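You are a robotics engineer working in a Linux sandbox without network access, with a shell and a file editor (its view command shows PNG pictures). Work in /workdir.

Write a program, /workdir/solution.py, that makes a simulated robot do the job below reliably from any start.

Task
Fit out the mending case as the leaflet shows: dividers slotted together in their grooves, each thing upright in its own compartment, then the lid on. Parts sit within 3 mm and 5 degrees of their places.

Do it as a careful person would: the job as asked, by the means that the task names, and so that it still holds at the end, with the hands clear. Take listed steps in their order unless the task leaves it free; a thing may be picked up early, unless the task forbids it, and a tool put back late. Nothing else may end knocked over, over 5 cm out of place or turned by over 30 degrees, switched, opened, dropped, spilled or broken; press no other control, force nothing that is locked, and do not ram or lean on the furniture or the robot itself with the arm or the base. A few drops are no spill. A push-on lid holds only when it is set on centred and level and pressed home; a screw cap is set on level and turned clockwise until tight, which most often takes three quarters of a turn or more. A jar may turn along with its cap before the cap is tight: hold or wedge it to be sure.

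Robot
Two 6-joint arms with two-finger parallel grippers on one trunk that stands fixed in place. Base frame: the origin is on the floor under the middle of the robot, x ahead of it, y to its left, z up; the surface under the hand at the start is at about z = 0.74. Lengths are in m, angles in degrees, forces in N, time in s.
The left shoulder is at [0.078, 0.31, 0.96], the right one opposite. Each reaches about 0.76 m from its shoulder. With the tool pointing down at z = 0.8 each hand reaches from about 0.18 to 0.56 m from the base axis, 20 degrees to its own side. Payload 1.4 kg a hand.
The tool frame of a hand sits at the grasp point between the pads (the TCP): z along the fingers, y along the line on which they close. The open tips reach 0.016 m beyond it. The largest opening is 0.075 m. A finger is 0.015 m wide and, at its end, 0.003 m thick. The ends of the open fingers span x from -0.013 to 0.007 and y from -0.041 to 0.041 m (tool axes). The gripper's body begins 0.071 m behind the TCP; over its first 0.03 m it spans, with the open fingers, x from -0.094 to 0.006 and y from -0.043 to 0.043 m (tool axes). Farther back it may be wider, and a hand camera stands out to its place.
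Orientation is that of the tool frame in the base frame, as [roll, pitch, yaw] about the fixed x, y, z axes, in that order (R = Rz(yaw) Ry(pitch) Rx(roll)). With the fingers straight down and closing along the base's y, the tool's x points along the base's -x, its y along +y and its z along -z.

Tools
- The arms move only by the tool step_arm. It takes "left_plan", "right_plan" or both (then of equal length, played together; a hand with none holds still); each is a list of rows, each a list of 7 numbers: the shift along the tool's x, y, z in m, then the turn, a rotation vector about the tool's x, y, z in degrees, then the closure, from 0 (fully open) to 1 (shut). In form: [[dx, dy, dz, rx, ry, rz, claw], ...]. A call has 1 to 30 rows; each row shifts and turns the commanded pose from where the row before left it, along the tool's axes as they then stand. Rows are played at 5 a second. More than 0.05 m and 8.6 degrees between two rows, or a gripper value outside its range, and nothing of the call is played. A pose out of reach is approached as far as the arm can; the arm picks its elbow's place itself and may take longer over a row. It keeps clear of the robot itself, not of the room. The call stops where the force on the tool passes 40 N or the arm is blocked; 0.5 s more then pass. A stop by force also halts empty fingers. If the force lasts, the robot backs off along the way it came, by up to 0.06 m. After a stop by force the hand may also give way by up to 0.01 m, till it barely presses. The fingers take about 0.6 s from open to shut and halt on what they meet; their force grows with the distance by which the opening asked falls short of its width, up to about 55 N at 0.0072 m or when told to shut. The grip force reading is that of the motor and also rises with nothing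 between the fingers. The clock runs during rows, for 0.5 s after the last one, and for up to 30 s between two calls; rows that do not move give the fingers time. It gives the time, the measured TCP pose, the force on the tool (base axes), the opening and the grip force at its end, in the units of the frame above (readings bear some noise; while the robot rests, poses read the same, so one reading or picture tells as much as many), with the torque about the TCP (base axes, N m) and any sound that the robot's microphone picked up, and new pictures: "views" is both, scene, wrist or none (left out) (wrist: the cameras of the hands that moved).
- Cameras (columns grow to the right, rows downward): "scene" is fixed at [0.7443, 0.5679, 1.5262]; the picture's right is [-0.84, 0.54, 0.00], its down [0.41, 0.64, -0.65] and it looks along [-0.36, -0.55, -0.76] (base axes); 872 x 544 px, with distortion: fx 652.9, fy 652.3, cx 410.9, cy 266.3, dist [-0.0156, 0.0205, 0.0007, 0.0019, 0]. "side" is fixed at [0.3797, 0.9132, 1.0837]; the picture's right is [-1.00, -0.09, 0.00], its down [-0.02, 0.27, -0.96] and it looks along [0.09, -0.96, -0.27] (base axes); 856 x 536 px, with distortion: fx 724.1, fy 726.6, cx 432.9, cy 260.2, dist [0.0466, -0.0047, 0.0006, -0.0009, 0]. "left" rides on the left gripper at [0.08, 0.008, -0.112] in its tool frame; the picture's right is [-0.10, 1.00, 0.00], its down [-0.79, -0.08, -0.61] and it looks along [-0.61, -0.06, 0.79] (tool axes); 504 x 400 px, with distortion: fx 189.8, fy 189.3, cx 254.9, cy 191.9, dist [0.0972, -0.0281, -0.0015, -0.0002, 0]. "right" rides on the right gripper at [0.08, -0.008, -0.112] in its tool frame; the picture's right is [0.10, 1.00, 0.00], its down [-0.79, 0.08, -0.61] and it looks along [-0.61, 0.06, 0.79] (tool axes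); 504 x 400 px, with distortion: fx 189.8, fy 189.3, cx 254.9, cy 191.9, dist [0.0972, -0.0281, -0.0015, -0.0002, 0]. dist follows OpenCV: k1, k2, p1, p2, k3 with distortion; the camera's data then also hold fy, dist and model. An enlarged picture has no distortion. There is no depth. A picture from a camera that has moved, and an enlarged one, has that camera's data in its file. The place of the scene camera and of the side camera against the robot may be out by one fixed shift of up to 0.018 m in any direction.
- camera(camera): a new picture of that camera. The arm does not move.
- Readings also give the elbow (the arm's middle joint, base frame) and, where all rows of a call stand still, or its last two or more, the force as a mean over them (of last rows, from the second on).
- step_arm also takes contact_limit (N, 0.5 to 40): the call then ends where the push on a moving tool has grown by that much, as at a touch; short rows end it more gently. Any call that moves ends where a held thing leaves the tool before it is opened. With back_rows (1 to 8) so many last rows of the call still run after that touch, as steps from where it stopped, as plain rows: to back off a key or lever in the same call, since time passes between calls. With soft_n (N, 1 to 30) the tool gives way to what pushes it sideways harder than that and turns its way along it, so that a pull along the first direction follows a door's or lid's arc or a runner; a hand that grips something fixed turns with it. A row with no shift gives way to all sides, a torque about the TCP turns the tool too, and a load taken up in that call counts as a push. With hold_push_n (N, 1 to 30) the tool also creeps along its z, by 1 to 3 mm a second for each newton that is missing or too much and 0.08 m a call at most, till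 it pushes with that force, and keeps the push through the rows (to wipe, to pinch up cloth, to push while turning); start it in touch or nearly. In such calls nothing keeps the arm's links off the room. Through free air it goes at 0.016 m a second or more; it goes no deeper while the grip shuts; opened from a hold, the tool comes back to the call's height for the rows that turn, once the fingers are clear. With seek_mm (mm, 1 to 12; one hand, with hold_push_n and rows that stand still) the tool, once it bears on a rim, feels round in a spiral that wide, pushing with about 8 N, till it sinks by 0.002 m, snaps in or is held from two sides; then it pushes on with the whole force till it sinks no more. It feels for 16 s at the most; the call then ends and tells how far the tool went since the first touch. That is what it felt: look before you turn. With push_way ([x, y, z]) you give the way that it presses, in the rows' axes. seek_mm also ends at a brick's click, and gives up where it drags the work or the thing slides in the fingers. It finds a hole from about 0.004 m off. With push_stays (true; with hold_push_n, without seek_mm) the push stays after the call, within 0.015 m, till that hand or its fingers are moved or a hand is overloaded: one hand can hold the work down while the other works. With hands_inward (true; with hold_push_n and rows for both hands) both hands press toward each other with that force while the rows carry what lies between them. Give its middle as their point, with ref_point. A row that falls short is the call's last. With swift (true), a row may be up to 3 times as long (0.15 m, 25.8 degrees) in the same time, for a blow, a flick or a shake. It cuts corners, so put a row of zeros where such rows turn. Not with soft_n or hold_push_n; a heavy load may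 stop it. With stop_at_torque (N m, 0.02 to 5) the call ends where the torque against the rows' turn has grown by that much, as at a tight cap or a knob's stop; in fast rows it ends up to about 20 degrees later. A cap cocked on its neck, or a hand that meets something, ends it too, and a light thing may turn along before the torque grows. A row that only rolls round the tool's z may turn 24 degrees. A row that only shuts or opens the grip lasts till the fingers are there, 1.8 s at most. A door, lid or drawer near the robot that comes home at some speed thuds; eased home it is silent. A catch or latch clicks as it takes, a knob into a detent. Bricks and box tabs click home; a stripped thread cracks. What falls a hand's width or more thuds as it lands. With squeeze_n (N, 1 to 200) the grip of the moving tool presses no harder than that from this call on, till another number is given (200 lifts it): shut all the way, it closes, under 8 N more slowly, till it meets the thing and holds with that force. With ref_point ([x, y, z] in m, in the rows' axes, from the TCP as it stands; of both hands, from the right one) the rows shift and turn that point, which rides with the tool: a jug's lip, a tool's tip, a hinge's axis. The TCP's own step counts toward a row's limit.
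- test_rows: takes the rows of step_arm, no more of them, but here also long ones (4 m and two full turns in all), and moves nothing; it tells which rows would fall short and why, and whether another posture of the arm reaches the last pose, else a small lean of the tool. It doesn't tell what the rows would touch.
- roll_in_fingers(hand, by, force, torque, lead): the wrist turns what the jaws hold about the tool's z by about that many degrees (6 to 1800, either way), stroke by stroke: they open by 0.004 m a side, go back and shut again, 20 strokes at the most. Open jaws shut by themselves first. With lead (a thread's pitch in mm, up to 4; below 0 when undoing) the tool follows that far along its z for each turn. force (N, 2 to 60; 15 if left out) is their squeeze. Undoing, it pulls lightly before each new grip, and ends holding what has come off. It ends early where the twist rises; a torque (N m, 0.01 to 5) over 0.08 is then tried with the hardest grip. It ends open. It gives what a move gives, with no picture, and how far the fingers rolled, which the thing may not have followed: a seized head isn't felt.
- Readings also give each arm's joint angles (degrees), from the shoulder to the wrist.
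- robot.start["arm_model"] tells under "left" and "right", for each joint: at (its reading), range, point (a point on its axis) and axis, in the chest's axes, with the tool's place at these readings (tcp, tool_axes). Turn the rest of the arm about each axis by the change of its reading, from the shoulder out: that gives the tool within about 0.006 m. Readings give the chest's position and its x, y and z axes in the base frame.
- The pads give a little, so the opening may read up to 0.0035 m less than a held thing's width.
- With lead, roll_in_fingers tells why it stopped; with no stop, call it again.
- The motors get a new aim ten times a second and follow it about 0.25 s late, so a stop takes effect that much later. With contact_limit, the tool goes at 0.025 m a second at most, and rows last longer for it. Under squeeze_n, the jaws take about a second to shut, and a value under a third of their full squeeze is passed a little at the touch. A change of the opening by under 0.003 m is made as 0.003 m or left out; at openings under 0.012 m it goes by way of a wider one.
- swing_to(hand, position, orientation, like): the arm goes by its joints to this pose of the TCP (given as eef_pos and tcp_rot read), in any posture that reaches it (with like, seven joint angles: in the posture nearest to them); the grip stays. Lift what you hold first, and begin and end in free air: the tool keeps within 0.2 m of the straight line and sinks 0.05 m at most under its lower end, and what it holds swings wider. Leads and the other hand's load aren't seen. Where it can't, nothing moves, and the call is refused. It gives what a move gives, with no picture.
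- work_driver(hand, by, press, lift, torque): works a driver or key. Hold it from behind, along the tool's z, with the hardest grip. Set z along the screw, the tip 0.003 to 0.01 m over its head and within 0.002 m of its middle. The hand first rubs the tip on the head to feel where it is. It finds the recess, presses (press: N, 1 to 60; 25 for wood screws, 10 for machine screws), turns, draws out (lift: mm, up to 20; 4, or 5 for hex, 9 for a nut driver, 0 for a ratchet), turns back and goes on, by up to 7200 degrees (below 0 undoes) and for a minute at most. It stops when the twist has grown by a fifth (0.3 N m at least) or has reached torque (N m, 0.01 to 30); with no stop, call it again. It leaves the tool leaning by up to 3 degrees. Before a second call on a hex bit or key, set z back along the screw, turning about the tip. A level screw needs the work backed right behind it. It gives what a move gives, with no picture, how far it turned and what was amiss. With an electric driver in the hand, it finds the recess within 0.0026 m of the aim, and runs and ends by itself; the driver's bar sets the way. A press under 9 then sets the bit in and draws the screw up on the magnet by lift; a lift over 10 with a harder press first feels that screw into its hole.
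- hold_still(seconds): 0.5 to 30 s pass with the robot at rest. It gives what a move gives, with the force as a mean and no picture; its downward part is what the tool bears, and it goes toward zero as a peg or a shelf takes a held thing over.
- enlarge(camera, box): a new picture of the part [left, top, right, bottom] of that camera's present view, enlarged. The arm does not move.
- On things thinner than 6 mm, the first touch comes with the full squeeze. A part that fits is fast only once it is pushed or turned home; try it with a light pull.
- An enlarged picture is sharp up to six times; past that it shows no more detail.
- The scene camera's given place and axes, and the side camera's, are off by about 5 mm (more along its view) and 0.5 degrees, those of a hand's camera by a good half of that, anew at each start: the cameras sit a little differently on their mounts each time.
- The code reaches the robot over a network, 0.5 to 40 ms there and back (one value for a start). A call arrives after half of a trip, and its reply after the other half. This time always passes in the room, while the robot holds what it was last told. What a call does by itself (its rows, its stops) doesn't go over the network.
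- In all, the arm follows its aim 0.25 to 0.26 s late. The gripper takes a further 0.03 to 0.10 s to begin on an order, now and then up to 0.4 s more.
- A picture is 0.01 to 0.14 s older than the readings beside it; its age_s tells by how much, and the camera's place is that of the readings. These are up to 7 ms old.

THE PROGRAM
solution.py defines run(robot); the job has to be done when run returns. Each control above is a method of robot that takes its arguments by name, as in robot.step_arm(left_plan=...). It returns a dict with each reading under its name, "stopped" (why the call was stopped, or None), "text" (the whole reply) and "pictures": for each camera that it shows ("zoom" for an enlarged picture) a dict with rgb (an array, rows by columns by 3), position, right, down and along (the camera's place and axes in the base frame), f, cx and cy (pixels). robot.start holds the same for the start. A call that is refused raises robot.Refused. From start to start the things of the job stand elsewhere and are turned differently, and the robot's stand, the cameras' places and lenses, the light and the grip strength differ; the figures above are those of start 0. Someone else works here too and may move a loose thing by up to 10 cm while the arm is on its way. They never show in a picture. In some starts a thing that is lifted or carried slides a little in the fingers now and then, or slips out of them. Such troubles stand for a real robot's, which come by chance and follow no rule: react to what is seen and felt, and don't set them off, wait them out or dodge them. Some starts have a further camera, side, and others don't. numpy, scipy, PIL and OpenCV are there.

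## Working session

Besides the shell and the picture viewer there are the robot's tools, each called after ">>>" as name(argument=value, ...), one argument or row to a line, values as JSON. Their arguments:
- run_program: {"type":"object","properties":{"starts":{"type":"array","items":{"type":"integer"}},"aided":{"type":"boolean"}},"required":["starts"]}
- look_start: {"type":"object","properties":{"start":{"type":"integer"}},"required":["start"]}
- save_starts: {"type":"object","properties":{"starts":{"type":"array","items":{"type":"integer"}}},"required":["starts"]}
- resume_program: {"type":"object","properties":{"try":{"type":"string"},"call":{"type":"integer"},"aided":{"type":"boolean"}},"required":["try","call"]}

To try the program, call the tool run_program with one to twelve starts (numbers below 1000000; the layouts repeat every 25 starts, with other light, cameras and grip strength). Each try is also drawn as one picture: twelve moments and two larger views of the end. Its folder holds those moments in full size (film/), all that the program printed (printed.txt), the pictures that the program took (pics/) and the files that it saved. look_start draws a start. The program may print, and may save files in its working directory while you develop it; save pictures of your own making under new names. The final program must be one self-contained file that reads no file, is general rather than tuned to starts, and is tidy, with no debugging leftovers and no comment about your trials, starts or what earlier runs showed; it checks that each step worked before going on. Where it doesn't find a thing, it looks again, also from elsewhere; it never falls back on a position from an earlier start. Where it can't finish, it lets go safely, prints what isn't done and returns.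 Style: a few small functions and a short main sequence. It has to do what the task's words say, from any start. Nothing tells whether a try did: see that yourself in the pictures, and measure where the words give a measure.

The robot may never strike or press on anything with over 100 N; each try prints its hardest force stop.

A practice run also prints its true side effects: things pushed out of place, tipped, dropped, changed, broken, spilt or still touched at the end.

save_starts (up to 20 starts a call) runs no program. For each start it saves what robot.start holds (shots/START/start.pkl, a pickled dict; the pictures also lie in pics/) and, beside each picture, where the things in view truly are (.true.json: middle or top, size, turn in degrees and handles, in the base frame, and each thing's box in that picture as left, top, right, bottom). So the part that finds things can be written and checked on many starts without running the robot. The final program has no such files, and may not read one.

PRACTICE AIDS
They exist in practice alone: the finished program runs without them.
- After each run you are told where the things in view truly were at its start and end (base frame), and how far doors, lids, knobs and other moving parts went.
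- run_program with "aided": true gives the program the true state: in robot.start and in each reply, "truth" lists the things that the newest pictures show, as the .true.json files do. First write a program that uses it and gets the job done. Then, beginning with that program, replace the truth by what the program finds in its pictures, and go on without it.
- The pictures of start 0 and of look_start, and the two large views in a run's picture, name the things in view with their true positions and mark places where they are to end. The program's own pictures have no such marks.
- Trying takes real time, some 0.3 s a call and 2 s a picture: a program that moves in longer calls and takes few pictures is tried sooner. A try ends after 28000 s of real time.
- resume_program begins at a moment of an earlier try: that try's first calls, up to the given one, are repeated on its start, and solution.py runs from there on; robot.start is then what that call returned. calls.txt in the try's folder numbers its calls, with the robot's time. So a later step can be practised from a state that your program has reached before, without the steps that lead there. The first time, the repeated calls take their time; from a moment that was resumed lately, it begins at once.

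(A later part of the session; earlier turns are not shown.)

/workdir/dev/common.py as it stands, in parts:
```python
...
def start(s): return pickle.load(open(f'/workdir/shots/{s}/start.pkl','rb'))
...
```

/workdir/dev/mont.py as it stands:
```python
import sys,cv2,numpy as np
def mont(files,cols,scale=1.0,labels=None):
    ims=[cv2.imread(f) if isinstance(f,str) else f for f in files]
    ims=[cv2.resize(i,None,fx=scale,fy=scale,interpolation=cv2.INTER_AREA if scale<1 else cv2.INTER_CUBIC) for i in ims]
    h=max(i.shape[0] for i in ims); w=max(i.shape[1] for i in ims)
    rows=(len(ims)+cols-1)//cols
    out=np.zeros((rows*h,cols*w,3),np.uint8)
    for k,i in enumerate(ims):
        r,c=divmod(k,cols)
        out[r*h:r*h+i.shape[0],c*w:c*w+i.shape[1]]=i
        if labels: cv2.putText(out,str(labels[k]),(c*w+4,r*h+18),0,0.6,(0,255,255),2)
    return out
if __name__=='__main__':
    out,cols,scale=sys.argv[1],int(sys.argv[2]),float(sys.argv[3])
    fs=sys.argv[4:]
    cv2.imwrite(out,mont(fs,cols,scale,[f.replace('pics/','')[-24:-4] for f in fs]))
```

View /workdir/view/a.png

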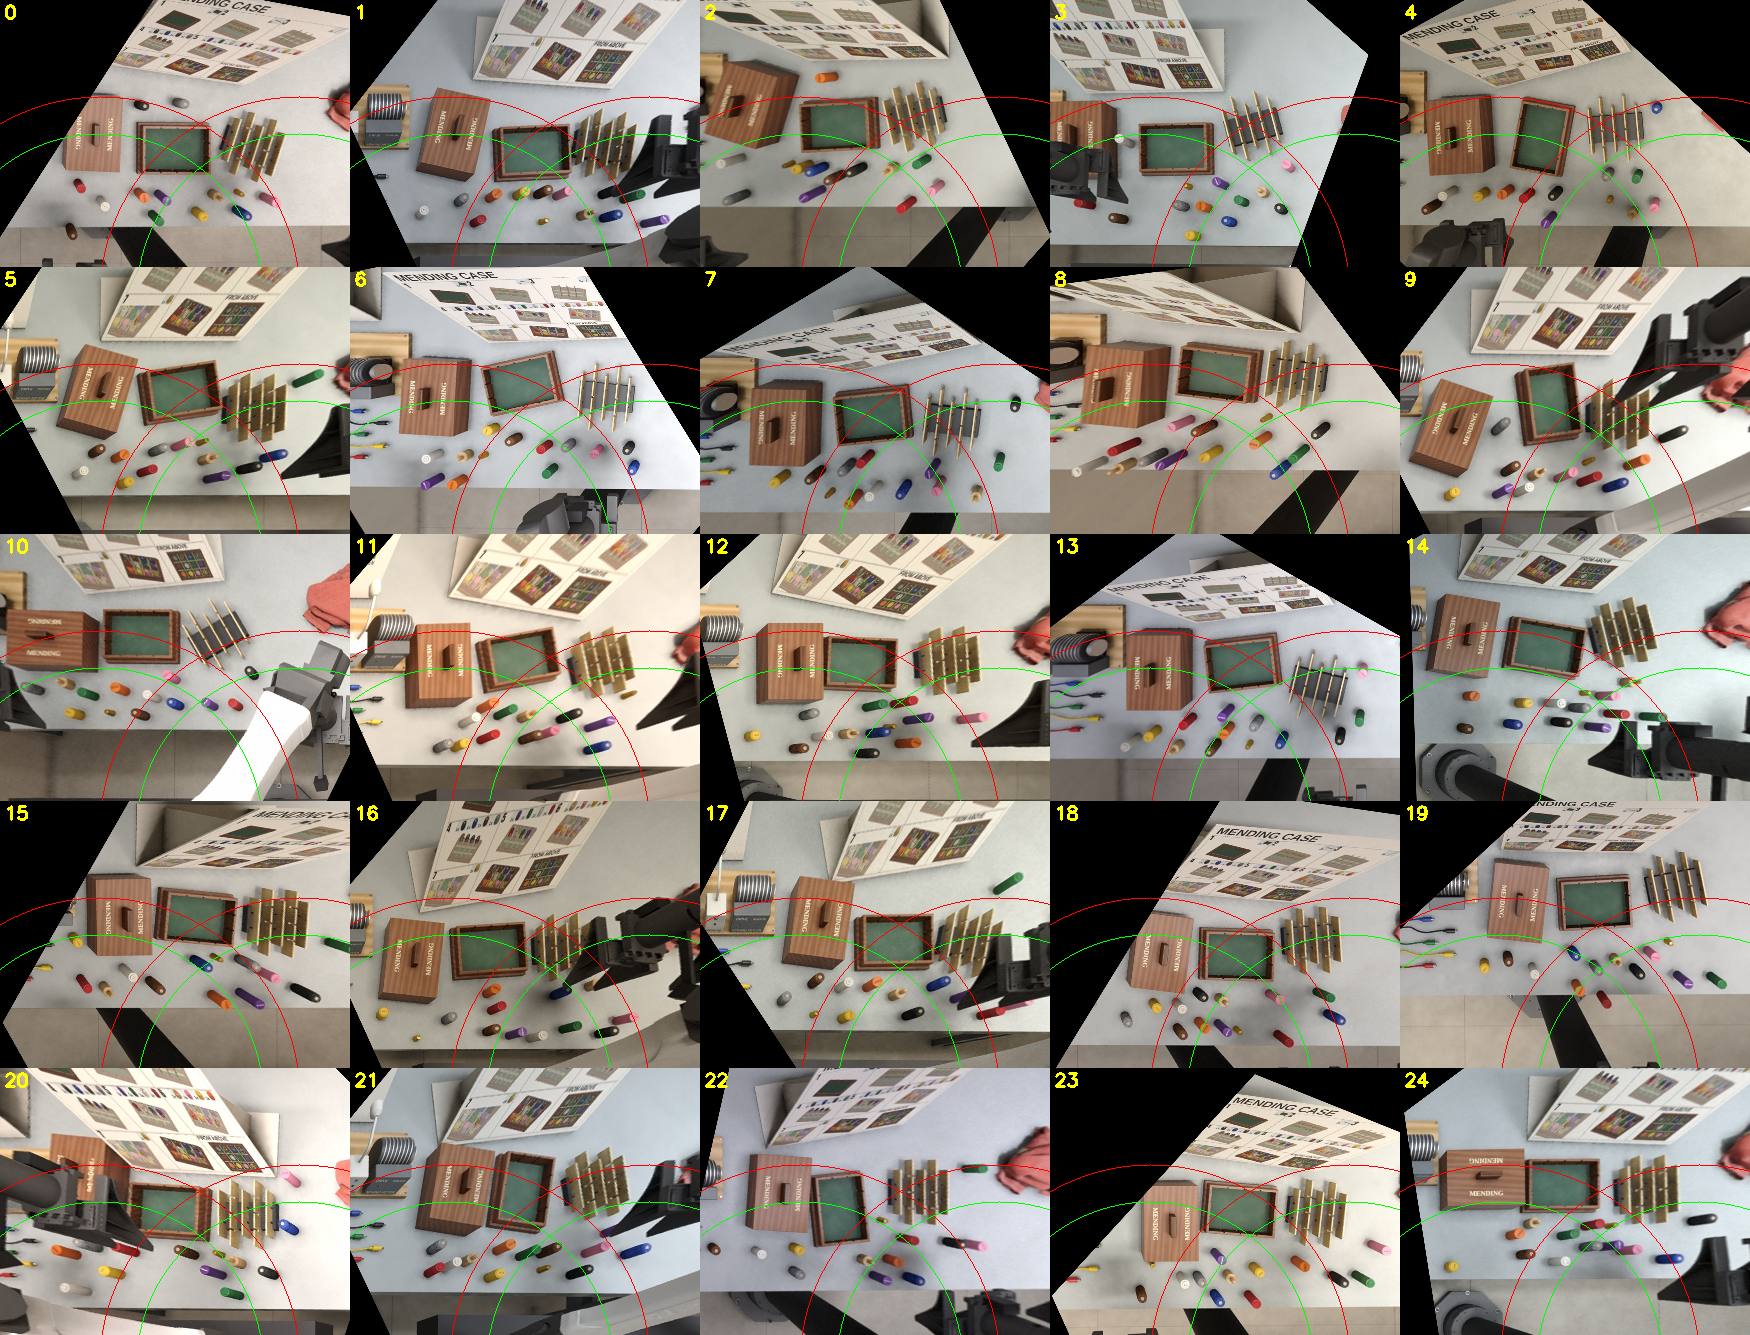

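```bash
cd /workdir; cat > dev/kin.py <<'E'
import numpy as np
from scipy.spatial.transform import Rotation as Rot
def rv(v): return Rot.from_rotvec(v).as_matrix()
def rz(a): return rv([0,0,a])
def ry(a): return rv([0,a,0])
def rx(a): return rv([a,0,0])
SIDE={'left':1,'right':-1}
L1,L2,L3,L4,OFF,BEND=0.264,0.2522,0.0742,0.1657,0.0442,np.radians(13.77)
def tool(heading,tilt):
    return rz(heading)@ry(-tilt)@np.diag([-1.,1,-1])
def fk(hand,q):
    # q canonical radians: azimuth, shoulder, elbow, pitch, sideways, roll
    R=rz(q[0]);p=np.array([0.06,0.3*SIDE[hand],0.96])+R@[0.02,0,0]
    R=R@ry(q[1]);p=p+R@[0,0,L1]
    R=R@ry(q[2]);p=p+R@ry(-BEND)@[0,0,L2]
    R=R@ry(q[3]);p=p+R@[0,0,L3]
    R=R@rx(q[4])@rz(q[5])
    return p+R@[OFF,0,L4],R
def canon(hand,j):
    j=np.radians(j);s=SIDE[hand]
    return np.array([-s*j[0],j[1],j[3],j[4],-s*(j[5]-np.pi/2),-s*j[6]])
def ik(hand,p,R):
    w=p-R@[OFF,0,L4]-[0.06,0.3*SIDE[hand],0.96]
    a=np.arctan2(w[1],w[0]);M=rz(-a)@R
    pitch,side,roll=Rot.from_matrix(M).as_euler('YXZ');pitch%=2*np.pi
    r=np.hypot(w[0],w[1])-0.02-L3*np.sin(pitch);z=w[2]-L3*np.cos(pitch)
    d=np.hypot(r,z);slack=L1+L2-d
    c=np.clip((d*d-L1*L1-L2*L2)/(2*L1*L2),-1,1);e=np.arccos(c)
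    sh=np.arctan2(r,z)-np.arctan2(L2*np.sin(e),L1+L2*c)
    return np.array([a,sh,e+BEND,pitch-sh-e-BEND,side,roll]),slack
E
python3 -c "
import sys; sys.path.insert(0,'dev')
from common import *; from kin import *
np.set_printoptions(precision=4,suppress=True)
for s in range(0,12):
  st=start(s)
  for h in SIDE:
    m=st['arm_model'][h]
    q=canon(h,m['at']);p,R=fk(h,q)
    Rr=Rot.from_euler('xyz',st[h+'_tcp_rot'],degrees=True).as_matrix()
    q2,sl=ik(h,p,R)
    c=st['pictures'][h]
    Rc=np.array([c['right'],c['down'],c['along']]).T
    print(h,(p-st[h+'_eef_pos'])*1000,np.degrees(Rot.from_matrix(R@Rr.T).as_rotvec()),np.abs(q2-q).max()<1e-9, 'cam',Rr.T@(c['position']-st[h+'_eef_pos']),np.degrees(Rot.from_matrix(Rr.T@Rc).as_rotvec()).round(2))
"
```

```text
left [-0.1183 -0.0479  0.3982] [0.0236 0.0172 0.0103] True cam [ 0.0802  0.0078 -0.1113] [-28.43 -31.39  91.74]
right [-0.3485  0.165   0.4126] [0.0138 0.0349 0.05  ] True cam [ 0.0794 -0.0079 -0.1098] [-30.53 -27.74  81.03]
left [-0.1072 -0.061   0.4077] [-0.0298 -0.0251 -0.0003] True cam [ 0.0798  0.0078 -0.1113] [-28.48 -31.42  91.74]
right [-0.2014  0.0292  0.5318] [-0.0138 -0.055  -0.04  ] True cam [ 0.0805 -0.0078 -0.11  ] [-30.61 -27.8   81.13]
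left [-0.2191 -0.0687  0.3339] [-0.0033  0.0071 -0.05  ] True cam [ 0.0799  0.0082 -0.1111] [-28.38 -31.33  91.81]
right [-0.1118 -0.0777  0.3252] [-0.0112  0.0024  0.0182] True cam [ 0.0803 -0.0085 -0.1096] [-30.51 -27.66  81.07]
left [-0.0822 -0.1017  0.3829] [-0.0176 -0.0078  0.0399] True cam [ 0.0801  0.0077 -0.1108] [-28.42 -31.35  91.66]
right [-0.2495 -0.1028  0.6534] [0.0362 0.0143 0.0275] True cam [ 0.0794 -0.0083 -0.1095] [-30.59 -27.65  81.02]
left [-0.201   0.0932  0.4293] [-0.0506 -0.0274  0.0098] True cam [ 0.0801  0.0077 -0.111 ] [-28.5  -31.32  91.79]
right [-0.1468 -0.1321  0.2566] [ 0.0405 -0.009  -0.0301] True cam [ 0.0795 -0.0077 -0.109 ] [-30.67 -27.61  81.18]
left [-0.235  -0.0971  0.3859] [-0.0267 -0.0186  0.0099] True cam [ 0.0803  0.0077 -0.111 ] [-28.38 -31.39  91.87]
right [-0.4652 -0.1203  0.6198] [ 0.0208  0.0388 -0.0198] True cam [ 0.0797 -0.0078 -0.1102] [-30.49 -27.65  81.25]
left [-0.2293  0.0056  0.6094] [ 0.0341 -0.0068  0.022 ] True cam [ 0.0799  0.0078 -0.1114] [-28.51 -31.36  91.81]
right [-0.2912 -0.184   0.2579] [ 0.0053  0.0305 -0.0498] True cam [ 0.081  -0.0077 -0.1098] [-30.55 -27.72  81.2 ]
left [-0.2093  0.1228  0.5938] [-0.0374 -0.0471 -0.0198] True cam [ 0.0803  0.0083 -0.111 ] [-28.56 -31.39  91.74]
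right [-0.287   0.1088  0.191 ] [-0.0166 -0.0261  0.0401] True cam [ 0.0796 -0.0083 -0.109 ] [-30.69 -27.7   81.04]
left [-0.076   0.0075  0.4388] [ 0.0105  0.0305 -0.0203] True cam [ 0.08    0.0081 -0.1113] [-28.44 -31.38  91.75]
right [-0.6512 -0.1079  0.3119] [ 0.0443 -0.01   -0.0612] True cam [ 0.0792 -0.0084 -0.1078] [-30.6  -27.77  81.1 ]
left [-0.1834 -0.0862  0.3618] [ 0.0324 -0.0566  0.0399] True cam [ 0.0802  0.0078 -0.111 ] [-28.5  -31.36  91.76]
right [-0.111  -0.0651  0.4876] [ 0.0033  0.0346 -0.0098] True cam [ 0.0803 -0.0082 -0.11  ] [-30.52 -27.69  81.16]
left [-0.278  -0.0349  0.3195] [-0.0043  0.0054  0.0197] True cam [ 0.0804  0.0078 -0.1111] [-28.52 -31.39  91.66]
right [-0.4106 -0.0358  0.4108] [-0.0502  0.0105  0.0083] True cam [ 0.0795 -0.008  -0.1102] [-30.6  -27.78  80.98]
left [-0.0154 -0.0014  0.3343] [-0.0428 -0.0548 -0.0125] True cam [ 0.08    0.0078 -0.1113] [-28.48 -31.36  91.8 ]
right [-0.277   0.3221  0.3217] [ 0.0194 -0.0088  0.0002] True cam [ 0.0803 -0.0071 -0.1099] [-30.61 -27.63  81.17]
```

```bash
cd /workdir; cat > dev/exp0.py <<'E'
import sys,os,time,pickle
sys.path.insert(0,'/workdir/dev')
import numpy as np
from kin import *
np.set_printoptions(precision=2,suppress=True,linewidth=200)
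def rd(r,h): return np.array(r[h+'_eef_pos']),Rot.from_euler('xyz',r[h+'_tcp_rot'],degrees=True).as_matrix()
class Arm:
    def __init__(s,robot,h):
        s.robot,s.h=robot,h; s.p,s.R=rd(robot.start,h); s.claw=0.; s.last=robot.start
    def swing(s,p,R):
        r=s.robot.swing_to(hand=s.h,position=list(map(float,p)),orientation=list(Rot.from_matrix(R).as_euler('xyz',degrees=True)))
        s.p,s.R=np.array(p,float),R; s.last=r; return r
    def go(s,p,R=None,claw=None,step=0.04,still=0,**kw):
        R=s.R if R is None else R; p=np.array(p,float)
        if claw is not None: s.claw=claw
        w=Rot.from_matrix(s.R.T@R).as_rotvec()
        n=int(max(1,np.ceil(np.linalg.norm(p-s.p)/step),np.ceil(np.degrees(np.linalg.norm(w))/8)))
        rows=[];Rc=s.R
        for i in range(n):
            rows.append([*map(float,Rc.T@(p-s.p)/n),*map(float,np.degrees(w/n)),s.claw]); Rc=Rc@rv(w/n)
        rows+=[[0,0,0,0,0,0,s.claw]]*still
        r=s.robot.step_arm(**{s.h+'_plan':rows},**kw)
        s.p,s.R=p,R; s.last=r; return r
    def show(s,tag=''):
        r=s.last;p,R=rd(r,s.h)
        print(tag,'t',r['t'],'err mm',(p-s.p)*1000,'deg',np.degrees(Rot.from_matrix(R@s.R.T).as_rotvec()),'F',r[s.h+'_ft_force'],'q',r[s.h+'_joint angles'],r['stopped'])
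E
cat > solution.py <<'E'
import sys,os
sys.path.insert(0,'/workdir/dev')
print(os.getcwd(),os.listdir('.'))
from exp0 import *
def run(robot):
    t0=time.time()
    a=Arm(robot,'right');l=Arm(robot,'left')
    r=l.swing([0.25,0.45,0.98],tool(0,0));print(r['text']);l.show()
    P=np.array([0.5,0.0,0.86])
    r=a.swing(P,tool(0.3,0.3));a.show('swing')
    for i in range(3): a.go(a.p);a.show('zero')
    for ax in range(3):
        for d in [1]*8+[-1]*12+[1]*4:
            p=a.p.copy();p[ax]+=0.001*d;a.go(p);print(ax,(a.p-P)*1000,(rd(a.last,'right')[0]-P)*1000,end=' ');a.show()
    print(a.last['text'])
    print('time',time.time()-t0)
E
```

```text
(no output)
```

>>> run_program(
  starts=[1],
)

```text
start 1: the program ran to its end; ended at 57 s after 77 calls; force stops 0; side effects: none; picture: runs/004_start1/film.png
truly, at the start (base frame, m): mending case middle [0.486, 0.066, 0.754], turned -87.0 degrees; long divider middle [0.512, -0.113, 0.757], turned 171.0 degrees; long divider middle [0.502, -0.182, 0.757], turned 171.0 degrees; short divider middle [0.518, -0.078, 0.757], turned 171.0 degrees; short divider middle [0.507, -0.148, 0.757], turned 171.0 degrees; short divider middle [0.496, -0.217, 0.757], turned 171.0 degrees; grey darning wool middle [0.342, 0.28, 0.761], turned -1.0 degrees; brown darning wool middle [0.365, 0.041, 0.761], turned 176.0 degrees; blue darning wool middle [0.295, -0.158, 0.761], turned -43.0 degrees; black darning wool middle [0.365, -0.153, 0.761], turned 131.0 degrees; red button tube middle [0.279, 0.232, 0.762], turned -157.0 degrees; white button tube middle [0.304, 0.397, 0.762], turned 8.0 degrees; green button tube middle [0.352, -0.221, 0.762], turned 173.0 degrees; purple needle case middle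 [0.279, -0.283, 0.763], turned -145.0 degrees; orange pin pot middle [0.355, 0.185, 0.758], turned -41.0 degrees; yellow beeswax block middle [0.363, 0.101, 0.757], turned -125.0 degrees
truly, at the end (base frame, m): mending case middle [0.486, 0.066, 0.754], turned -87.0 degrees; long divider middle [0.512, -0.113, 0.757], turned 171.0 degrees; long divider middle [0.502, -0.182, 0.757], turned 171.0 degrees; short divider middle [0.518, -0.078, 0.757], turned 171.0 degrees; short divider middle [0.507, -0.148, 0.757], turned 171.0 degrees; short divider middle [0.496, -0.217, 0.757], turned 171.0 degrees; grey darning wool middle [0.342, 0.28, 0.761], turned -1.0 degrees; brown darning wool middle [0.365, 0.041, 0.761], turned 176.0 degrees; blue darning wool middle [0.295, -0.158, 0.761], turned -43.0 degrees; black darning wool middle [0.365, -0.153, 0.761], turned 131.0 degrees; red button tube middle [0.279, 0.232, 0.762], turned -157.0 degrees; white button tube middle [0.304, 0.397, 0.762], turned 8.0 degrees; green button tube middle [0.352, -0.221, 0.762], turned 173.0 degrees; purple needle case middle [0.279, -0.283, 0.763], turned -145.0 degrees; orange pin pot middle [0.355, 0.185, 0.758], turned -41.0 degrees; yellow beeswax block middle [0.363, 0.101, 0.757], turned -125.0 degrees
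. 2.] [-0.5  0.1  3.4]  t 50.0 err mm [-0.5  0.1  1.4] deg [-0.06  0.18 -0.09] F [-1.3, -0.6, -0.5] q [34.6, 62.5, 0.0, 35.8, 65.5, 95.1, 16.7] None
2 [0. 0. 1.] [-1.  -0.4 -0.4]  t 50.7 err mm [-1.  -0.4 -1.4] deg [-0.21  0.34 -0.12] F [-3.0, -1.9, -0.1] q [34.5, 62.3, 0.0, 36.9, 64.7, 95.0, 16.7] None
2 [0. 0. 0.] [-0.7  0.1 -0.9]  t 51.5 err mm [-0.7  0.1 -0.9] deg [-0.06  0.18 -0.09] F [2.4, 1.5, 0.5] q [34.6, 62.2, 0.0, 37.2, 64.3, 95.1, 16.7] None
2 [ 0.  0. -1.] [-0.7  0.1 -1. ]  t 52.2 err mm [-0.7  0.1  0. ] deg [-0.06  0.18 -0.09] F [-1.6, -0.6, -0.4] q [34.6, 62.3, 0.0, 37.1, 64.4, 95.1, 16.7] None
2 [ 0.  0. -2.] [ 0.   0.6 -0.9]  t 52.9 err mm [0.  0.6 1.1] deg [ 0.   -0.01 -0.09] F [0.4, -0.3, 0.5] q [34.6, 62.3, 0.0, 37.2, 64.2, 95.1, 16.7] None
2 [ 0.  0. -3.] [ 0.  -0.2 -3.1]  t 53.6 err mm [ 0.  -0.2 -0.1] deg [-0.03  0.08 -0.09] F [0.0, 0.4, -0.4] q [34.5, 62.2, 0.0, 37.7, 63.7, 95.0, 16.7] None
2 [ 0.  0. -4.] [-1.1 -0.3 -6.1]  t 54.3 err mm [-1.1 -0.3 -2.1] deg [-0.21  0.34 -0.12] F [1.1, 2.2, 1.0] q [34.5, 62.2, 0.0, 38.5, 63.2, 95.1, 16.7] None
2 [ 0.  0. -3.] [-1.2 -0.1 -6.1]  t 55.0 err mm [-1.2 -0.1 -3.1] deg [-0.21  0.34 -0.12] F [-0.4, -0.4, -0.3] q [34.6, 62.2, 0.0, 38.5, 63.3, 95.1, 16.7] None
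2 [ 0.  0. -2.] [-0.9 -0.3 -5. ]  t 55.8 err mm [-0.9 -0.3 -3. ] deg [-0.21  0.34 -0.12] F [-1.2, -0.7, -0.1] q [34.6, 62.2, 0.0, 38.2, 63.5, 95.1, 16.7] None
2 [ 0.  0. -1.] [-0.7  0.2 -3. ]  t 56.5 err mm [-0.7  0.2 -2. ] deg [-0.06  0.18 -0.09] F [-1.3, -1.7, 0.4] q [34.6, 62.2, 0.0, 37.7, 63.9, 95.1, 16.7] None
2 [0. 0. 0.] [0.2 0.6 0.4]  t 57.2 err mm [0.2 0.6 0.4] deg [ 0.   -0.01 -0.09] F [-1.6, -1.5, 0.0] q [34.6, 62.3, 0.0, 36.8, 64.4, 95.1, 16.7] None
t: 57.2
left_eef_pos: [0.2499, 0.4513, 0.9792]
left_tcp_rot: [179.8, -0.3, -180.0]
left_ft_force: [0.2, 0.5, 0.3]
left_wrist_torque: [0.06, 0.02, 0.02]
left_gripper_width: 0.075
left_grasp_force: 0.0
left_joint angles: [-32.7, 1.5, 0.0, 103.3, 75.3, 90.4, -32.7]
left_elbow: [0.0832, 0.315, 1.224]
right_eef_pos: [0.5002, 0.0006, 0.8604]
right_tcp_rot: [180.0, 17.2, -162.9]
right_ft_force: [-1.6, -1.5, 0.0]
right_wrist_torque: [0.0, -0.04, 0.03]
right_gripper_width: 0.075
right_grasp_force: 0.1
right_joint angles: [34.6, 62.3, 0.0, 36.8, 64.4, 95.1, 16.7]
right_elbow: [0.269, -0.156, 1.083]
right joints allow a turn about the tool's z of: [100.0, -140.0]
chest position: [0.0001, -0.0001, 0.9599]
chest axes: [[1.0, 0.0, 0.0], [0.0, 1.0, 0.0], [0.0, 0.0, 1.0]]
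time 30.533563137054443
```

```bash
cd /workdir; sed -n '1p;20,100p' runs/004_start1/printed.txt | sed 's/deg.*F/F/; s/ t [0-9.]* err mm//' | cut -c1-150
```

```text
/workdir/runs/004_start1 ['.link', 'solution.py', 'printed.txt', 'pics']
chest axes: [[1.0, 0.0001, 0.0], [-0.0001, 1.0, 0.0], [0.0, 0.0, 1.0]]
 [ 0.1  2.6 -0.2] F [2.1, 0.9, 2.4] q [-32.8, 1.6, 0.0, 103.1, 75.3, 90.4, -32.8] None
swing [-2.   3.2  2.3] F [-8.9, -6.0, -2.2] q [34.9, 62.0, 0.0, 37.1, 64.3, 94.9, 16.5] None
zero [-1.   2.3  2.1] F [-1.5, -1.3, 0.9] q [34.7, 61.9, 0.0, 37.2, 64.2, 94.9, 16.6] None
zero [-1.   2.3  2.1] F [-1.4, -1.1, -0.5] q [34.7, 61.9, 0.0, 37.2, 64.2, 94.9, 16.6] None
zero [-1.   2.2  2.1] F [-0.7, -0.2, -0.2] q [34.7, 61.9, 0.0, 37.2, 64.2, 94.9, 16.6] None
0 [1. 0. 0.] [-0.7  1.8  2. ]  [-1.7  1.8  2. ] F [-1.6, -0.1, 0.7] q [34.7, 61.9, 0.0, 37.2, 64.2, 94.9, 16.6] None
0 [2. 0. 0.] [0.4 1.6 1.7]  [-1.6  1.6  1.7] F [-2.9, -1.7, -0.2] q [34.6, 62.4, 0.0, 36.3, 64.6, 94.9, 16.6] None
0 [3. 0. 0.] [2.1 1.3 1.4]  [-0.9  1.3  1.4] F [-10.0, -6.9, -1.7] q [34.5, 63.1, 0.0, 35.0, 65.2, 94.9, 16.6] None
0 [4. 0. 0.] [3.2 2.3 1.9]  [-0.8  2.3  1.9] F [-4.3, -2.0, 0.0] q [34.5, 63.8, 0.0, 33.6, 65.9, 94.9, 16.6] None
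0 [5. 0. 0.] [5.1 1.8 1.5]  [0.1 1.8 1.5] F [-3.9, -2.7, -0.1] q [34.3, 64.6, 0.0, 32.0, 66.6, 94.9, 16.5] None
0 [6. 0. 0.] [5.5 2.  1.7]  [-0.5  2.   1.7] F [-2.6, -1.5, -0.2] q [34.3, 64.9, 0.0, 31.4, 67.0, 94.9, 16.5] None
0 [7. 0. 0.] [5.9 2.  2.2]  [-1.1  2.   2.2] F [-1.9, -1.2, -0.1] q [34.3, 65.2, 0.0, 30.7, 67.3, 94.9, 16.5] None
0 [8. 0. 0.] [7.7 1.6 2.5]  [-0.3  1.6  2.5] F [-0.8, 0.3, -0.4] q [34.2, 66.2, 0.0, 28.8, 68.3, 94.9, 16.4] None
0 [7. 0. 0.] [7.2 1.7 2.1]  [0.2 1.7 2.1] F [0.9, -0.8, 0.3] q [34.2, 66.2, 0.0, 28.9, 68.2, 94.9, 16.4] None
0 [6. 0. 0.] [ 5.9  1.4 -1.3]  [-0.1  1.4 -1.3] F [8.4, 6.3, 0.7] q [34.2, 66.0, 0.0, 30.0, 67.7, 94.9, 16.4] None
0 [5. 0. 0.] [ 4.4  0.9 -3.2]  [-0.6  0.9 -3.2] F [2.8, 2.1, 0.1] q [34.3, 65.7, 0.0, 31.0, 67.3, 94.9, 16.5] None
0 [4. 0. 0.] [ 3.2  0.1 -3.8]  [-0.8  0.1 -3.8] F [1.7, 0.8, -0.1] q [34.3, 64.9, 0.0, 32.7, 66.5, 94.9, 16.5] None
0 [3. 0. 0.] [ 2.2 -0.2 -3. ]  [-0.8 -0.2 -3. ] F [2.1, 2.3, -0.6] q [34.3, 64.1, 0.0, 34.0, 65.9, 94.9, 16.5] None
0 [2. 0. 0.] [ 1.1 -0.6 -2.9]  [-0.9 -0.6 -2.9] F [4.8, 3.0, 0.4] q [34.4, 63.6, 0.0, 35.0, 65.5, 94.9, 16.5] None
0 [1. 0. 0.] [ 0.4 -0.9 -3.4]  [-0.6 -0.9 -3.4] F [-8.1, -5.9, -2.4] q [34.4, 63.1, 0.0, 36.1, 64.9, 94.9, 16.5] None
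0 [0. 0. 0.] [ 0.4 -1.1 -2.7]  [ 0.4 -1.1 -2.7] F [-2.5, -1.8, -1.5] q [34.3, 62.8, 0.0, 36.5, 64.6, 94.9, 16.6] None
0 [-1.  0.  0.] [-0.8 -0.3 -2.9]  [ 0.2 -0.3 -2.9] F [1.9, 1.2, -0.9] q [34.5, 62.6, 0.0, 37.0, 64.4, 94.9, 16.6] None
0 [-2.  0.  0.] [-2.1 -1.  -3.6]  [-0.1 -1.  -3.6] F [3.7, 1.8, 0.0] q [34.5, 61.8, 0.0, 38.6, 63.7, 94.9, 16.7] None
0 [-3.  0.  0.] [-3.2 -1.7 -2.8]  [-0.2 -1.7 -2.8] F [2.4, 1.2, -0.3] q [34.5, 61.3, 0.0, 39.3, 63.4, 94.9, 16.6] None
0 [-4.  0.  0.] [-5.1 -1.1 -3.1]  [-1.1 -1.1 -3.1] F [5.7, 2.8, -0.3] q [34.7, 60.8, 0.0, 40.5, 62.8, 95.0, 16.8] None
0 [-3.  0.  0.] [-4.2 -0.8 -1.4]  [-1.2 -0.8 -1.4] F [0.0, -0.5, -0.7] q [34.6, 60.8, 0.0, 39.9, 63.2, 95.0, 16.8] None
0 [-2.  0.  0.] [-2.6 -0.2  0.7]  [-0.6 -0.2  0.7] F [-0.6, -2.0, -0.4] q [34.6, 61.0, 0.0, 39.3, 63.3, 95.0, 16.8] None
0 [-1.  0.  0.] [-1.7  0.6  1.4]  [-0.7  0.6  1.4] F [-8.8, -7.0, -2.9] q [34.6, 61.3, 0.0, 38.5, 63.6, 94.9, 16.8] None
0 [0. 0. 0.] [0.1 1.4 2.5]  [0.1 1.4 2.5] F [7.1, 5.6, 1.3] q [34.6, 61.9, 0.0, 37.1, 64.2, 95.0, 16.8] None
1 [0. 1. 0.] [0.1 1.4 1.9]  [0.1 0.4 1.9] F [-3.1, -1.9, 0.5] q [34.6, 62.3, 0.0, 36.5, 64.6, 95.0, 16.8] None
1 [0. 2. 0.] [0.2 2.3 1.6]  [0.2 0.3 1.6] F [-2.7, -2.3, -1.1] q [34.7, 62.4, 0.0, 36.2, 64.7, 95.0, 16.9] None
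1 [0. 3. 0.] [0.2 3.2 2. ]  [0.2 0.2 2. ] F [-3.4, -0.9, 0.0] q [34.7, 62.8, 0.0, 35.6, 65.0, 95.0, 16.9] None
1 [0. 4. 0.] [0.6 4.1 2.3]  [0.6 0.1 2.3] F [-2.5, -0.2, -0.4] q [34.8, 63.2, 0.0, 34.6, 65.5, 95.0, 16.9] None
1 [0. 5. 0.] [0.6 5.1 2.1]  [0.6 0.1 2.1] F [-4.7, -3.4, -0.3] q [34.9, 63.7, 0.0, 33.7, 65.9, 95.0, 17.0] None
1 [0. 6. 0.] [1.2 5.8 1.8]  [ 1.2 -0.2  1.8] F [-10.0, -8.1, -1.4] q [34.9, 64.4, 0.0, 32.5, 66.6, 95.0, 17.0] None
1 [0. 7. 0.] [1.2 7.6 2.6]  [1.2 0.6 2.6] F [6.6, 5.0, 0.5] q [35.1, 64.8, 0.0, 31.5, 67.0, 95.1, 17.2] None
1 [0. 8. 0.] [0.6 8.8 2.8]  [0.6 0.8 2.8] F [6.5, 3.6, -0.4] q [35.2, 65.2, 0.0, 30.6, 67.6, 95.1, 17.3] None
1 [0. 7. 0.] [-0.3  7.4 -1.3]  [-0.3  0.4 -1.3] F [2.0, 1.0, 1.3] q [35.1, 65.1, 0.0, 31.6, 67.1, 95.1, 17.3] None
1 [0. 6. 0.] [-0.9  6.7 -3. ]  [-0.9  0.7 -3. ] F [1.8, 1.7, 0.3] q [35.1, 64.9, 0.0, 32.5, 66.7, 95.1, 17.3] None
1 [0. 5. 0.] [-1.   5.2 -2.9]  [-1.   0.2 -2.9] F [1.6, 2.7, 0.5] q [35.0, 64.2, 0.0, 33.9, 66.0, 95.1, 17.2] None
1 [0. 4. 0.] [-1.1  4.5 -3.2]  [-1.1  0.5 -3.2] F [2.4, 1.6, -0.2] q [34.9, 64.0, 0.0, 34.2, 65.8, 95.0, 17.2] None
1 [0. 3. 0.] [-2.2  3.6 -3.5]  [-2.2  0.6 -3.5] F [5.1, 3.1, 0.4] q [34.9, 63.3, 0.0, 35.8, 65.1, 95.0, 17.2] None
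1 [0. 2. 0.] [-2.   2.8 -2.8]  [-2.   0.8 -2.8] F [5.7, 5.5, 0.4] q [34.8, 63.0, 0.0, 36.2, 64.9, 95.0, 17.1] None
1 [0. 1. 0.] [-2.2  2.9 -3.1]  [-2.2  1.9 -3.1] F [2.3, 3.0, 0.6] q [34.9, 63.0, 0.0, 36.2, 64.9, 95.0, 17.1] None
1 [0. 0. 0.] [-1.8  1.5 -2.8]  [-1.8  1.5 -2.8] F [9.5, 7.9, -0.1] q [34.7, 62.6, 0.0, 36.9, 64.5, 95.0, 17.0] None
1 [ 0. -1.  0.] [-1.9  0.2 -3.5]  [-1.9  1.2 -3.5] F [3.0, 2.4, -0.1] q [34.6, 62.4, 0.0, 37.4, 64.2, 95.0, 16.9] None
1 [ 0. -2.  0.] [-1.7 -1.7 -2.3]  [-1.7  0.3 -2.3] F [-9.8, -6.0, -1.8] q [34.5, 61.8, 0.0, 38.4, 63.8, 95.0, 16.8] None
1 [ 0. -3.  0.] [-1.2 -1.8 -1.8]  [-1.2  1.2 -1.8] F [2.0, 1.9, 0.1] q [34.4, 61.7, 0.0, 38.4, 63.7, 95.0, 16.7] None
1 [ 0. -4.  0.] [-1.9 -2.9 -3. ]  [-1.9  1.1 -3. ] F [3.5, 2.7, 0.6] q [34.4, 61.4, 0.0, 39.3, 63.3, 95.0, 16.7] None
1 [ 0. -3.  0.] [-1.6 -2.3 -2.2]  [-1.6  0.7 -2.2] F [-2.7, -1.1, -1.3] q [34.4, 61.4, 0.0, 39.1, 63.4, 95.0, 16.7] None
1 [ 0. -2.  0.] [-0.5 -1.5  0.5]  [-0.5  0.5  0.5] F [-2.7, -1.8, 0.4] q [34.4, 61.5, 0.0, 38.3, 63.7, 95.0, 16.7] None
1 [ 0. -1.  0.] [-0.2 -0.4  1.4]  [-0.2  0.6  1.4] F [-6.4, -4.2, -2.3] q [34.5, 61.7, 0.0, 37.7, 64.1, 95.0, 16.7] None
1 [0. 0. 0.] [-0.3  0.   1.6]  [-0.3  0.   1.6] F [-2.3, -1.5, -0.8] q [34.5, 61.7, 0.0, 37.7, 64.0, 95.0, 16.7] None
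2 [0. 0. 1.] [0.  0.4 2.7]  [0.  0.4 1.7] F [-2.2, -2.5, -0.9] q [34.5, 61.7, 0.0, 37.4, 64.2, 95.0, 16.7] None
2 [0. 0. 2.] [0.3 0.8 3.8]  [0.3 0.8 1.8] F [-2.0, -2.6, 0.1] q [34.6, 62.0, 0.0, 36.6, 64.7, 95.0, 16.7] None
2 [0. 0. 3.] [-0.1  0.4  4.2]  [-0.1  0.4  1.2] F [-2.3, -1.6, 0.1] q [34.5, 62.1, 0.0, 36.3, 65.0, 95.0, 16.7] None
2 [0. 0. 4.] [0.2 0.7 6.1]  [0.2 0.7 2.1] F [-1.5, -2.2, -0.7] q [34.6, 62.2, 0.0, 35.7, 65.5, 95.0, 16.7] None
2 [0. 0. 5.] [0.  0.8 6.3]  [0.  0.8 1.3] F [1.4, 0.7, 0.2] q [34.6, 62.2, 0.0, 35.7, 65.5, 95.1, 16.7] None
2 [0. 0. 6.] [0.1 0.2 6.3]  [0.1 0.2 0.3] F [-0.2, 0.8, 1.0] q [34.5, 62.2, 0.0, 35.7, 65.5, 95.0, 16.7] None
2 [0. 0. 7.] [-0.2  0.4  8.4]  [-0.2  0.4  1.4] F [7.6, 5.7, 1.4] q [34.6, 62.4, 0.0, 34.9, 66.2, 95.1, 16.7] None
2 [0. 0. 8.] [ 0.6 -0.4  9.5]  [ 0.6 -0.4  1.5] F [7.8, 5.2, 1.1] q [34.4, 62.5, 0.0, 34.4, 66.6, 95.0, 16.7] None
2 [0. 0. 7.] [-0.5  0.3  7.6]  [-0.5  0.3  0.6] F [2.0, 1.1, 0.8] q [34.6, 62.5, 0.0, 34.8, 66.4, 95.1, 16.7] None
2 [0. 0. 6.] [-0.7 -0.2  5.7]  [-0.7 -0.2 -0.3] F [2.4, 2.3, 0.8] q [34.5, 62.4, 0.0, 35.3, 66.0, 95.0, 16.7] None
2 [0. 0. 5.] [-1.3 -0.2  4.1]  [-1.3 -0.2 -0.9] F [2.5, 0.3, 0.7] q [34.6, 62.4, 0.0, 35.8, 65.7, 95.1, 16.7] None
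2 [0. 0. 4.] [-0.9  0.1  3.9]  [-0.9  0.1 -0.1] F [1.4, 0.8, 0.0] q [34.6, 62.4, 0.0, 35.8, 65.6, 95.0, 16.7] None
2 [0. 0. 3.] [-0.5  0.1  3.6]  [-0.5  0.1  0.6] F [0.5, 0.8, -0.1] q [34.6, 62.4, 0.0, 35.8, 65.5, 95.1, 16.7] None
2 [0. 0. 2.] [-0.5  0.1  3.4]  [-0.5  0.1  1.4] F [-1.3, -0.6, -0.5] q [34.6, 62.5, 0.0, 35.8, 65.5, 95.1, 16.7] None
2 [0. 0. 1.] [-1.  -0.4 -0.4]  [-1.  -0.4 -1.4] F [-3.0, -1.9, -0.1] q [34.5, 62.3, 0.0, 36.9, 64.7, 95.0, 16.7] None
2 [0. 0. 0.] [-0.7  0.1 -0.9]  [-0.7  0.1 -0.9] F [2.4, 1.5, 0.5] q [34.6, 62.2, 0.0, 37.2, 64.3, 95.1, 16.7] None
2 [ 0.  0. -1.] [-0.7  0.1 -1. ]  [-0.7  0.1  0. ] F [-1.6, -0.6, -0.4] q [34.6, 62.3, 0.0, 37.1, 64.4, 95.1, 16.7] None
2 [ 0.  0. -2.] [ 0.   0.6 -0.9]  [0.  0.6 1.1] F [0.4, -0.3, 0.5] q [34.6, 62.3, 0.0, 37.2, 64.2, 95.1, 16.7] None
2 [ 0.  0. -3.] [ 0.  -0.2 -3.1]  [ 0.  -0.2 -0.1] F [0.0, 0.4, -0.4] q [34.5, 62.2, 0.0, 37.7, 63.7, 95.0, 16.7] None
2 [ 0.  0. -4.] [-1.1 -0.3 -6.1]  [-1.1 -0.3 -2.1] F [1.1, 2.2, 1.0] q [34.5, 62.2, 0.0, 38.5, 63.2, 95.1, 16.7] None
2 [ 0.  0. -3.] [-1.2 -0.1 -6.1]  [-1.2 -0.1 -3.1] F [-0.4, -0.4, -0.3] q [34.6, 62.2, 0.0, 38.5, 63.3, 95.1, 16.7] None
2 [ 0.  0. -2.] [-0.9 -0.3 -5. ]  [-0.9 -0.3 -3. ] F [-1.2, -0.7, -0.1] q [34.6, 62.2, 0.0, 38.2, 63.5, 95.1, 16.7] None
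2 [ 0.  0. -1.] [-0.7  0.2 -3. ]  [-0.7  0.2 -2. ] F [-1.3, -1.7, 0.4] q [34.6, 62.2, 0.0, 37.7, 63.9, 95.1, 16.7] None
2 [0. 0. 0.] [0.2 0.6 0.4]  [0.2 0.6 0.4] F [-1.6, -1.5, 0.0] q [34.6, 62.3, 0.0, 36.8, 64.4, 95.1, 16.7] None
t: 57.2
left_eef_pos: [0.2499, 0.4513, 0.9792]
left_tcp_rot: [179.8, -0.3, -180.0]
```

```bash
cd /workdir; cat >> dev/exp0.py <<'E'
class Log:
    """Wraps the robot; keeps every reply with the file name of its pictures."""
    def __init__(s,robot): s._r=robot; s.start=robot.start; s.Refused=robot.Refused; s.log=[]; s._add('start',{},robot.start)
    def _add(s,name,kw,r):
        d={k:v for k,v in r.items() if k!='pictures'}
        d['pictures']={c:{k:v for k,v in p.items()} for c,p in r.get('pictures',{}).items()}
        s.log.append((name,kw,d))
    def __getattr__(s,name):
        def f(**kw):
            r=getattr(s._r,name)(**kw); s._add(name,kw,r); return r
        return f
    def save(s): pickle.dump(s.log,open('log.pkl','wb'))
def ok(h,p,R,m=0.004):
    q,sl=ik(h,p,R);d=np.degrees(q)
    return sl>m and abs(d[3])<86 and abs(d[4])<86 and abs(d[5])<115 and d[2]<170 and d[1]<116
E
cat > solution.py <<'E'
import sys,os
sys.path.insert(0,'/workdir/dev')
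from exp0 import *
def run(robot):
    robot=Log(robot)
    t0=time.time()
    A={h:Arm(robot,h) for h in SIDE}
    case=[t for t in robot.start['truth'] if t['name']=='mending case'][0]
    C=np.array(case['centre'])
    rng=np.random.default_rng(1)
    for h in SIDE: A[h].swing([0.25,0.5*SIDE[h],0.98],tool(0,0))
    for h in SIDE:
        a=A[h];n=0
        a.swing([0.42,0.15*SIDE[h],0.92],tool(-0.4*SIDE[h],0.1))
        while n<22:
            hd=-SIDE[h]*np.radians(rng.uniform(-50,130));t=np.radians(rng.uniform(-10,30))
            p=C+[0,0,rng.uniform(0.08,0.16)]+rz(hd)@[rng.uniform(0,0.08),rng.uniform(-.05,.05),0]
            if not ok(h,p,tool(hd,t)): continue
            a.go(p,tool(hd,t),claw=[0,0.5,1][n%3],still=2);a.show(h)
            robot.camera(camera=h);n+=1
        a.go(a.p+[0,0,0.08]);a.swing([0.25,0.5*SIDE[h],0.98],tool(0,0))
    robot.save()
    print('time',time.time()-t0)
    a=A['left']
    a.swing([*(C[:2]+[0,0.07]),0.86],tool(-0.4,0.1))
    a.go(a.p,claw=1,still=3)
    a.go([*(C[:2]+[0.04,0.0]),0.86],tool(-0.4,0.2))
    a.go([*(C[:2]+[0.04,0.0]),0.775],step=0.02);a.show('in')
    for i in range(5):
        a.go(a.p+[0.02,0,0],step=0.005,contact_limit=20);a.show('push')
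    a.go(a.p+[-0.01,0,0.0]);a.go(a.p+[0,0,0.1])
    robot.save()
E
```

```text
(no output)
```

>>> run_program(
  starts=[1],
  aided=true,
)

```text
start 1: the program ran to its end; ended at 123 s after 107 calls; force stops 0; side effects: none; picture: runs/005_start1/film.png
truly, at the start (base frame, m): mending case middle [0.486, 0.066, 0.754], turned -87.0 degrees; long divider middle [0.512, -0.113, 0.757], turned 171.0 degrees; long divider middle [0.502, -0.182, 0.757], turned 171.0 degrees; short divider middle [0.518, -0.078, 0.757], turned 171.0 degrees; short divider middle [0.507, -0.148, 0.757], turned 171.0 degrees; short divider middle [0.496, -0.217, 0.757], turned 171.0 degrees; grey darning wool middle [0.342, 0.28, 0.761], turned -1.0 degrees; brown darning wool middle [0.365, 0.041, 0.761], turned 176.0 degrees; blue darning wool middle [0.295, -0.158, 0.761], turned -43.0 degrees; black darning wool middle [0.365, -0.153, 0.761], turned 131.0 degrees; red button tube middle [0.279, 0.232, 0.762], turned -157.0 degrees; white button tube middle [0.304, 0.397, 0.762], turned 8.0 degrees; green button tube middle [0.352, -0.221, 0.762], turned 173.0 degrees; purple needle case middle [0.279, -0.283, 0.763], turned -145.0 degrees; orange pin pot middle [0.355, 0.185, 0.758], turned -41.0 degrees; yellow beeswax block middle [0.363, 0.101, 0.757], turned -125.0 degrees
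truly, at the end (base frame, m): mending case middle [0.487, 0.066, 0.754], turned -87.0 degrees; long divider middle [0.512, -0.113, 0.757], turned 171.0 degrees; long divider middle [0.502, -0.182, 0.757], turned 171.0 degrees; short divider middle [0.518, -0.078, 0.757], turned 171.0 degrees; short divider middle [0.507, -0.148, 0.757], turned 171.0 degrees; short divider middle [0.496, -0.217, 0.757], turned 171.0 degrees; grey darning wool middle [0.342, 0.28, 0.761], turned -1.0 degrees; brown darning wool middle [0.365, 0.041, 0.761], turned 176.0 degrees; blue darning wool middle [0.295, -0.158, 0.761], turned -43.0 degrees; black darning wool middle [0.365, -0.153, 0.761], turned 131.0 degrees; red button tube middle [0.279, 0.232, 0.762], turned -157.0 degrees; white button tube middle [0.304, 0.397, 0.762], turned 8.0 degrees; green button tube middle [0.352, -0.221, 0.762], turned 173.0 degrees; purple needle case middle [0.279, -0.283, 0.763], turned -145.0 degrees; orange pin pot middle [0.355, 0.185, 0.758], turned -41.0 degrees; yellow beeswax block middle [0.363, 0.101, 0.757], turned -125.0 degrees
 [-0.04 -0.23 -0.1 ] F [-1.4, -1.6, -0.2] q [42.5, 63.2, 0.0, 37.0, 73.3, 67.1, -74.2] None
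right t 87.7 err mm [-1.76  0.22 -3.14] deg [-0.22  0.2   0.19] F [1.3, 2.2, -0.5] q [39.5, 59.3, 0.0, 45.5, 53.2, 70.5, -39.1] None
right t 91.4 err mm [-0.68  1.14 -0.36] deg [0.19 0.   0.52] F [0.4, 0.1, -0.6] q [36.9, 66.0, 0.0, 35.4, 62.4, 114.1, 55.0] None
right t 92.8 err mm [-1.06 -0.1  -3.77] deg [-0.15  0.26  0.03] F [-6.0, -5.5, -1.3] q [42.4, 56.3, 0.0, 45.9, 68.3, 117.6, 69.6] None
right t 94.9 err mm [-0.57  0.7   0.82] deg [ 0.14 -0.22 -0.24] F [-2.9, -1.4, -0.9] q [38.5, 55.9, 0.0, 40.5, 58.3, 101.1, 22.4] None
right t 97.3 err mm [ 1.44 -1.32  0.39] deg [-0.06 -0.07 -0.35] F [-2.0, -3.0, -1.1] q [40.2, 57.4, 0.0, 41.2, 55.7, 79.3, -21.4] None
right t 98.4 err mm [-0.16  0.11  1.65] deg [-0.18 -0.03 -0.21] F [-2.3, -0.9, -0.8] q [38.1, 64.1, 0.0, 29.7, 62.1, 76.4, -27.9] None
right t 99.6 err mm [ 0.16 -1.59 -5.89] deg [-0.4   0.22  0.05] F [3.2, 2.8, -0.1] q [40.4, 56.3, 0.0, 51.9, 45.0, 80.1, -18.7] None
right t 102.1 err mm [-0.44  0.5   1.02] deg [ 0.19 -0.3   0.48] F [-3.3, -1.3, -1.2] q [39.9, 62.6, 0.0, 31.9, 65.0, 104.8, 34.9] None
right t 103.8 err mm [ 0.77 -1.39 -4.23] deg [-0.25  0.48 -0.41] F [2.1, 1.6, 0.5] q [42.7, 56.2, 0.0, 43.1, 52.4, 97.5, 13.6] None
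right t 105.2 err mm [ 1.32 -1.29  2.8 ] deg [-0.03 -0.1  -0.19] F [-1.5, -2.3, -0.1] q [43.6, 58.8, 0.0, 47.2, 44.7, 93.8, 6.7] None
right t 106.5 err mm [-0.41 -0.42 -3.63] deg [-0.19  0.16  0.35] F [-0.4, -0.7, -0.1] q [39.4, 58.3, 0.0, 46.5, 47.6, 95.1, 9.6] None
right t 108.2 err mm [ 0.61 -1.84 -4.21] deg [-0.17  0.22 -0.16] F [1.3, -0.2, -0.8] q [44.4, 55.3, 0.0, 55.8, 43.2, 84.2, -11.7] None
time 75.3109233379364
in t 116.9 err mm [-0.6  0.6  3.4] deg [-0.31 -0.24 -0.12] F [5.3, -2.4, 0.7] q [26.5, 68.1, 0.0, 43.8, 56.3, 90.5, 3.4] None
push t 118.5 err mm [-4.8  0.1  4. ] deg [ 0.05  0.37 -0.2 ] F [-0.1, -0.7, 1.0] q [25.8, 80.6, 0.0, 18.5, 69.8, 90.4, 2.7] None
push t 119.2 err mm [-24.7   0.1   4.1] deg [ 0.05  0.37 -0.2 ] F [1.8, -2.1, 1.7] q [25.8, 80.6, 0.0, 18.5, 69.8, 90.4, 2.7] None
push t 120.0 err mm [-45.2   0.4   3.8] deg [-0.05  0.63 -0.24] F [-4.8, 0.7, 3.4] q [25.8, 81.2, 0.0, 17.3, 70.5, 90.2, 2.6] None
push t 120.7 err mm [-65.3   0.6   4. ] deg [-0.05  0.63 -0.24] F [-2.4, 0.2, 0.3] q [25.7, 81.2, 0.0, 17.3, 70.6, 90.2, 2.6] None
push t 121.4 err mm [-85.9   1.2   3.5] deg [-0.02  0.94 -0.36] F [-2.4, 0.6, 1.6] q [25.7, 81.8, 0.0, 16.2, 71.4, 90.1, 2.5] None
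```

```bash
cd /workdir; ls runs/005_start1/pics | grep png | tr '\n' ' '; python3 dev/mont.py view/a.png 4 0.9 $(ls runs/005_start1/pics/*left.png | sed -n 2,7p) $(ls runs/005_start1/pics/*right.png | sed -n 2,7p)
```

```text
000_left.png 000_right.png 000_scene.png 000_side.png 006_left.png 008_left.png 010_left.png 013_left.png 015_left.png 017_left.png 020_left.png 022_left.png 024_left.png 027_left.png 029_left.png 032_left.png 034_left.png 037_left.png 039_left.png 042_left.png 044_left.png 047_left.png 049_left.png 051_left.png 054_left.png 056_left.png 062_right.png 064_right.png 067_right.png 069_right.png 071_right.png 074_right.png 076_right.png 078_right.png 080_right.png 083_right.png 085_right.png 088_right.png 090_right.png 092_right.png 095_right.png 097_right.png 099_right.png 101_right.png 104_right.png 106_right.png 108_right.png 110_right.png 
```

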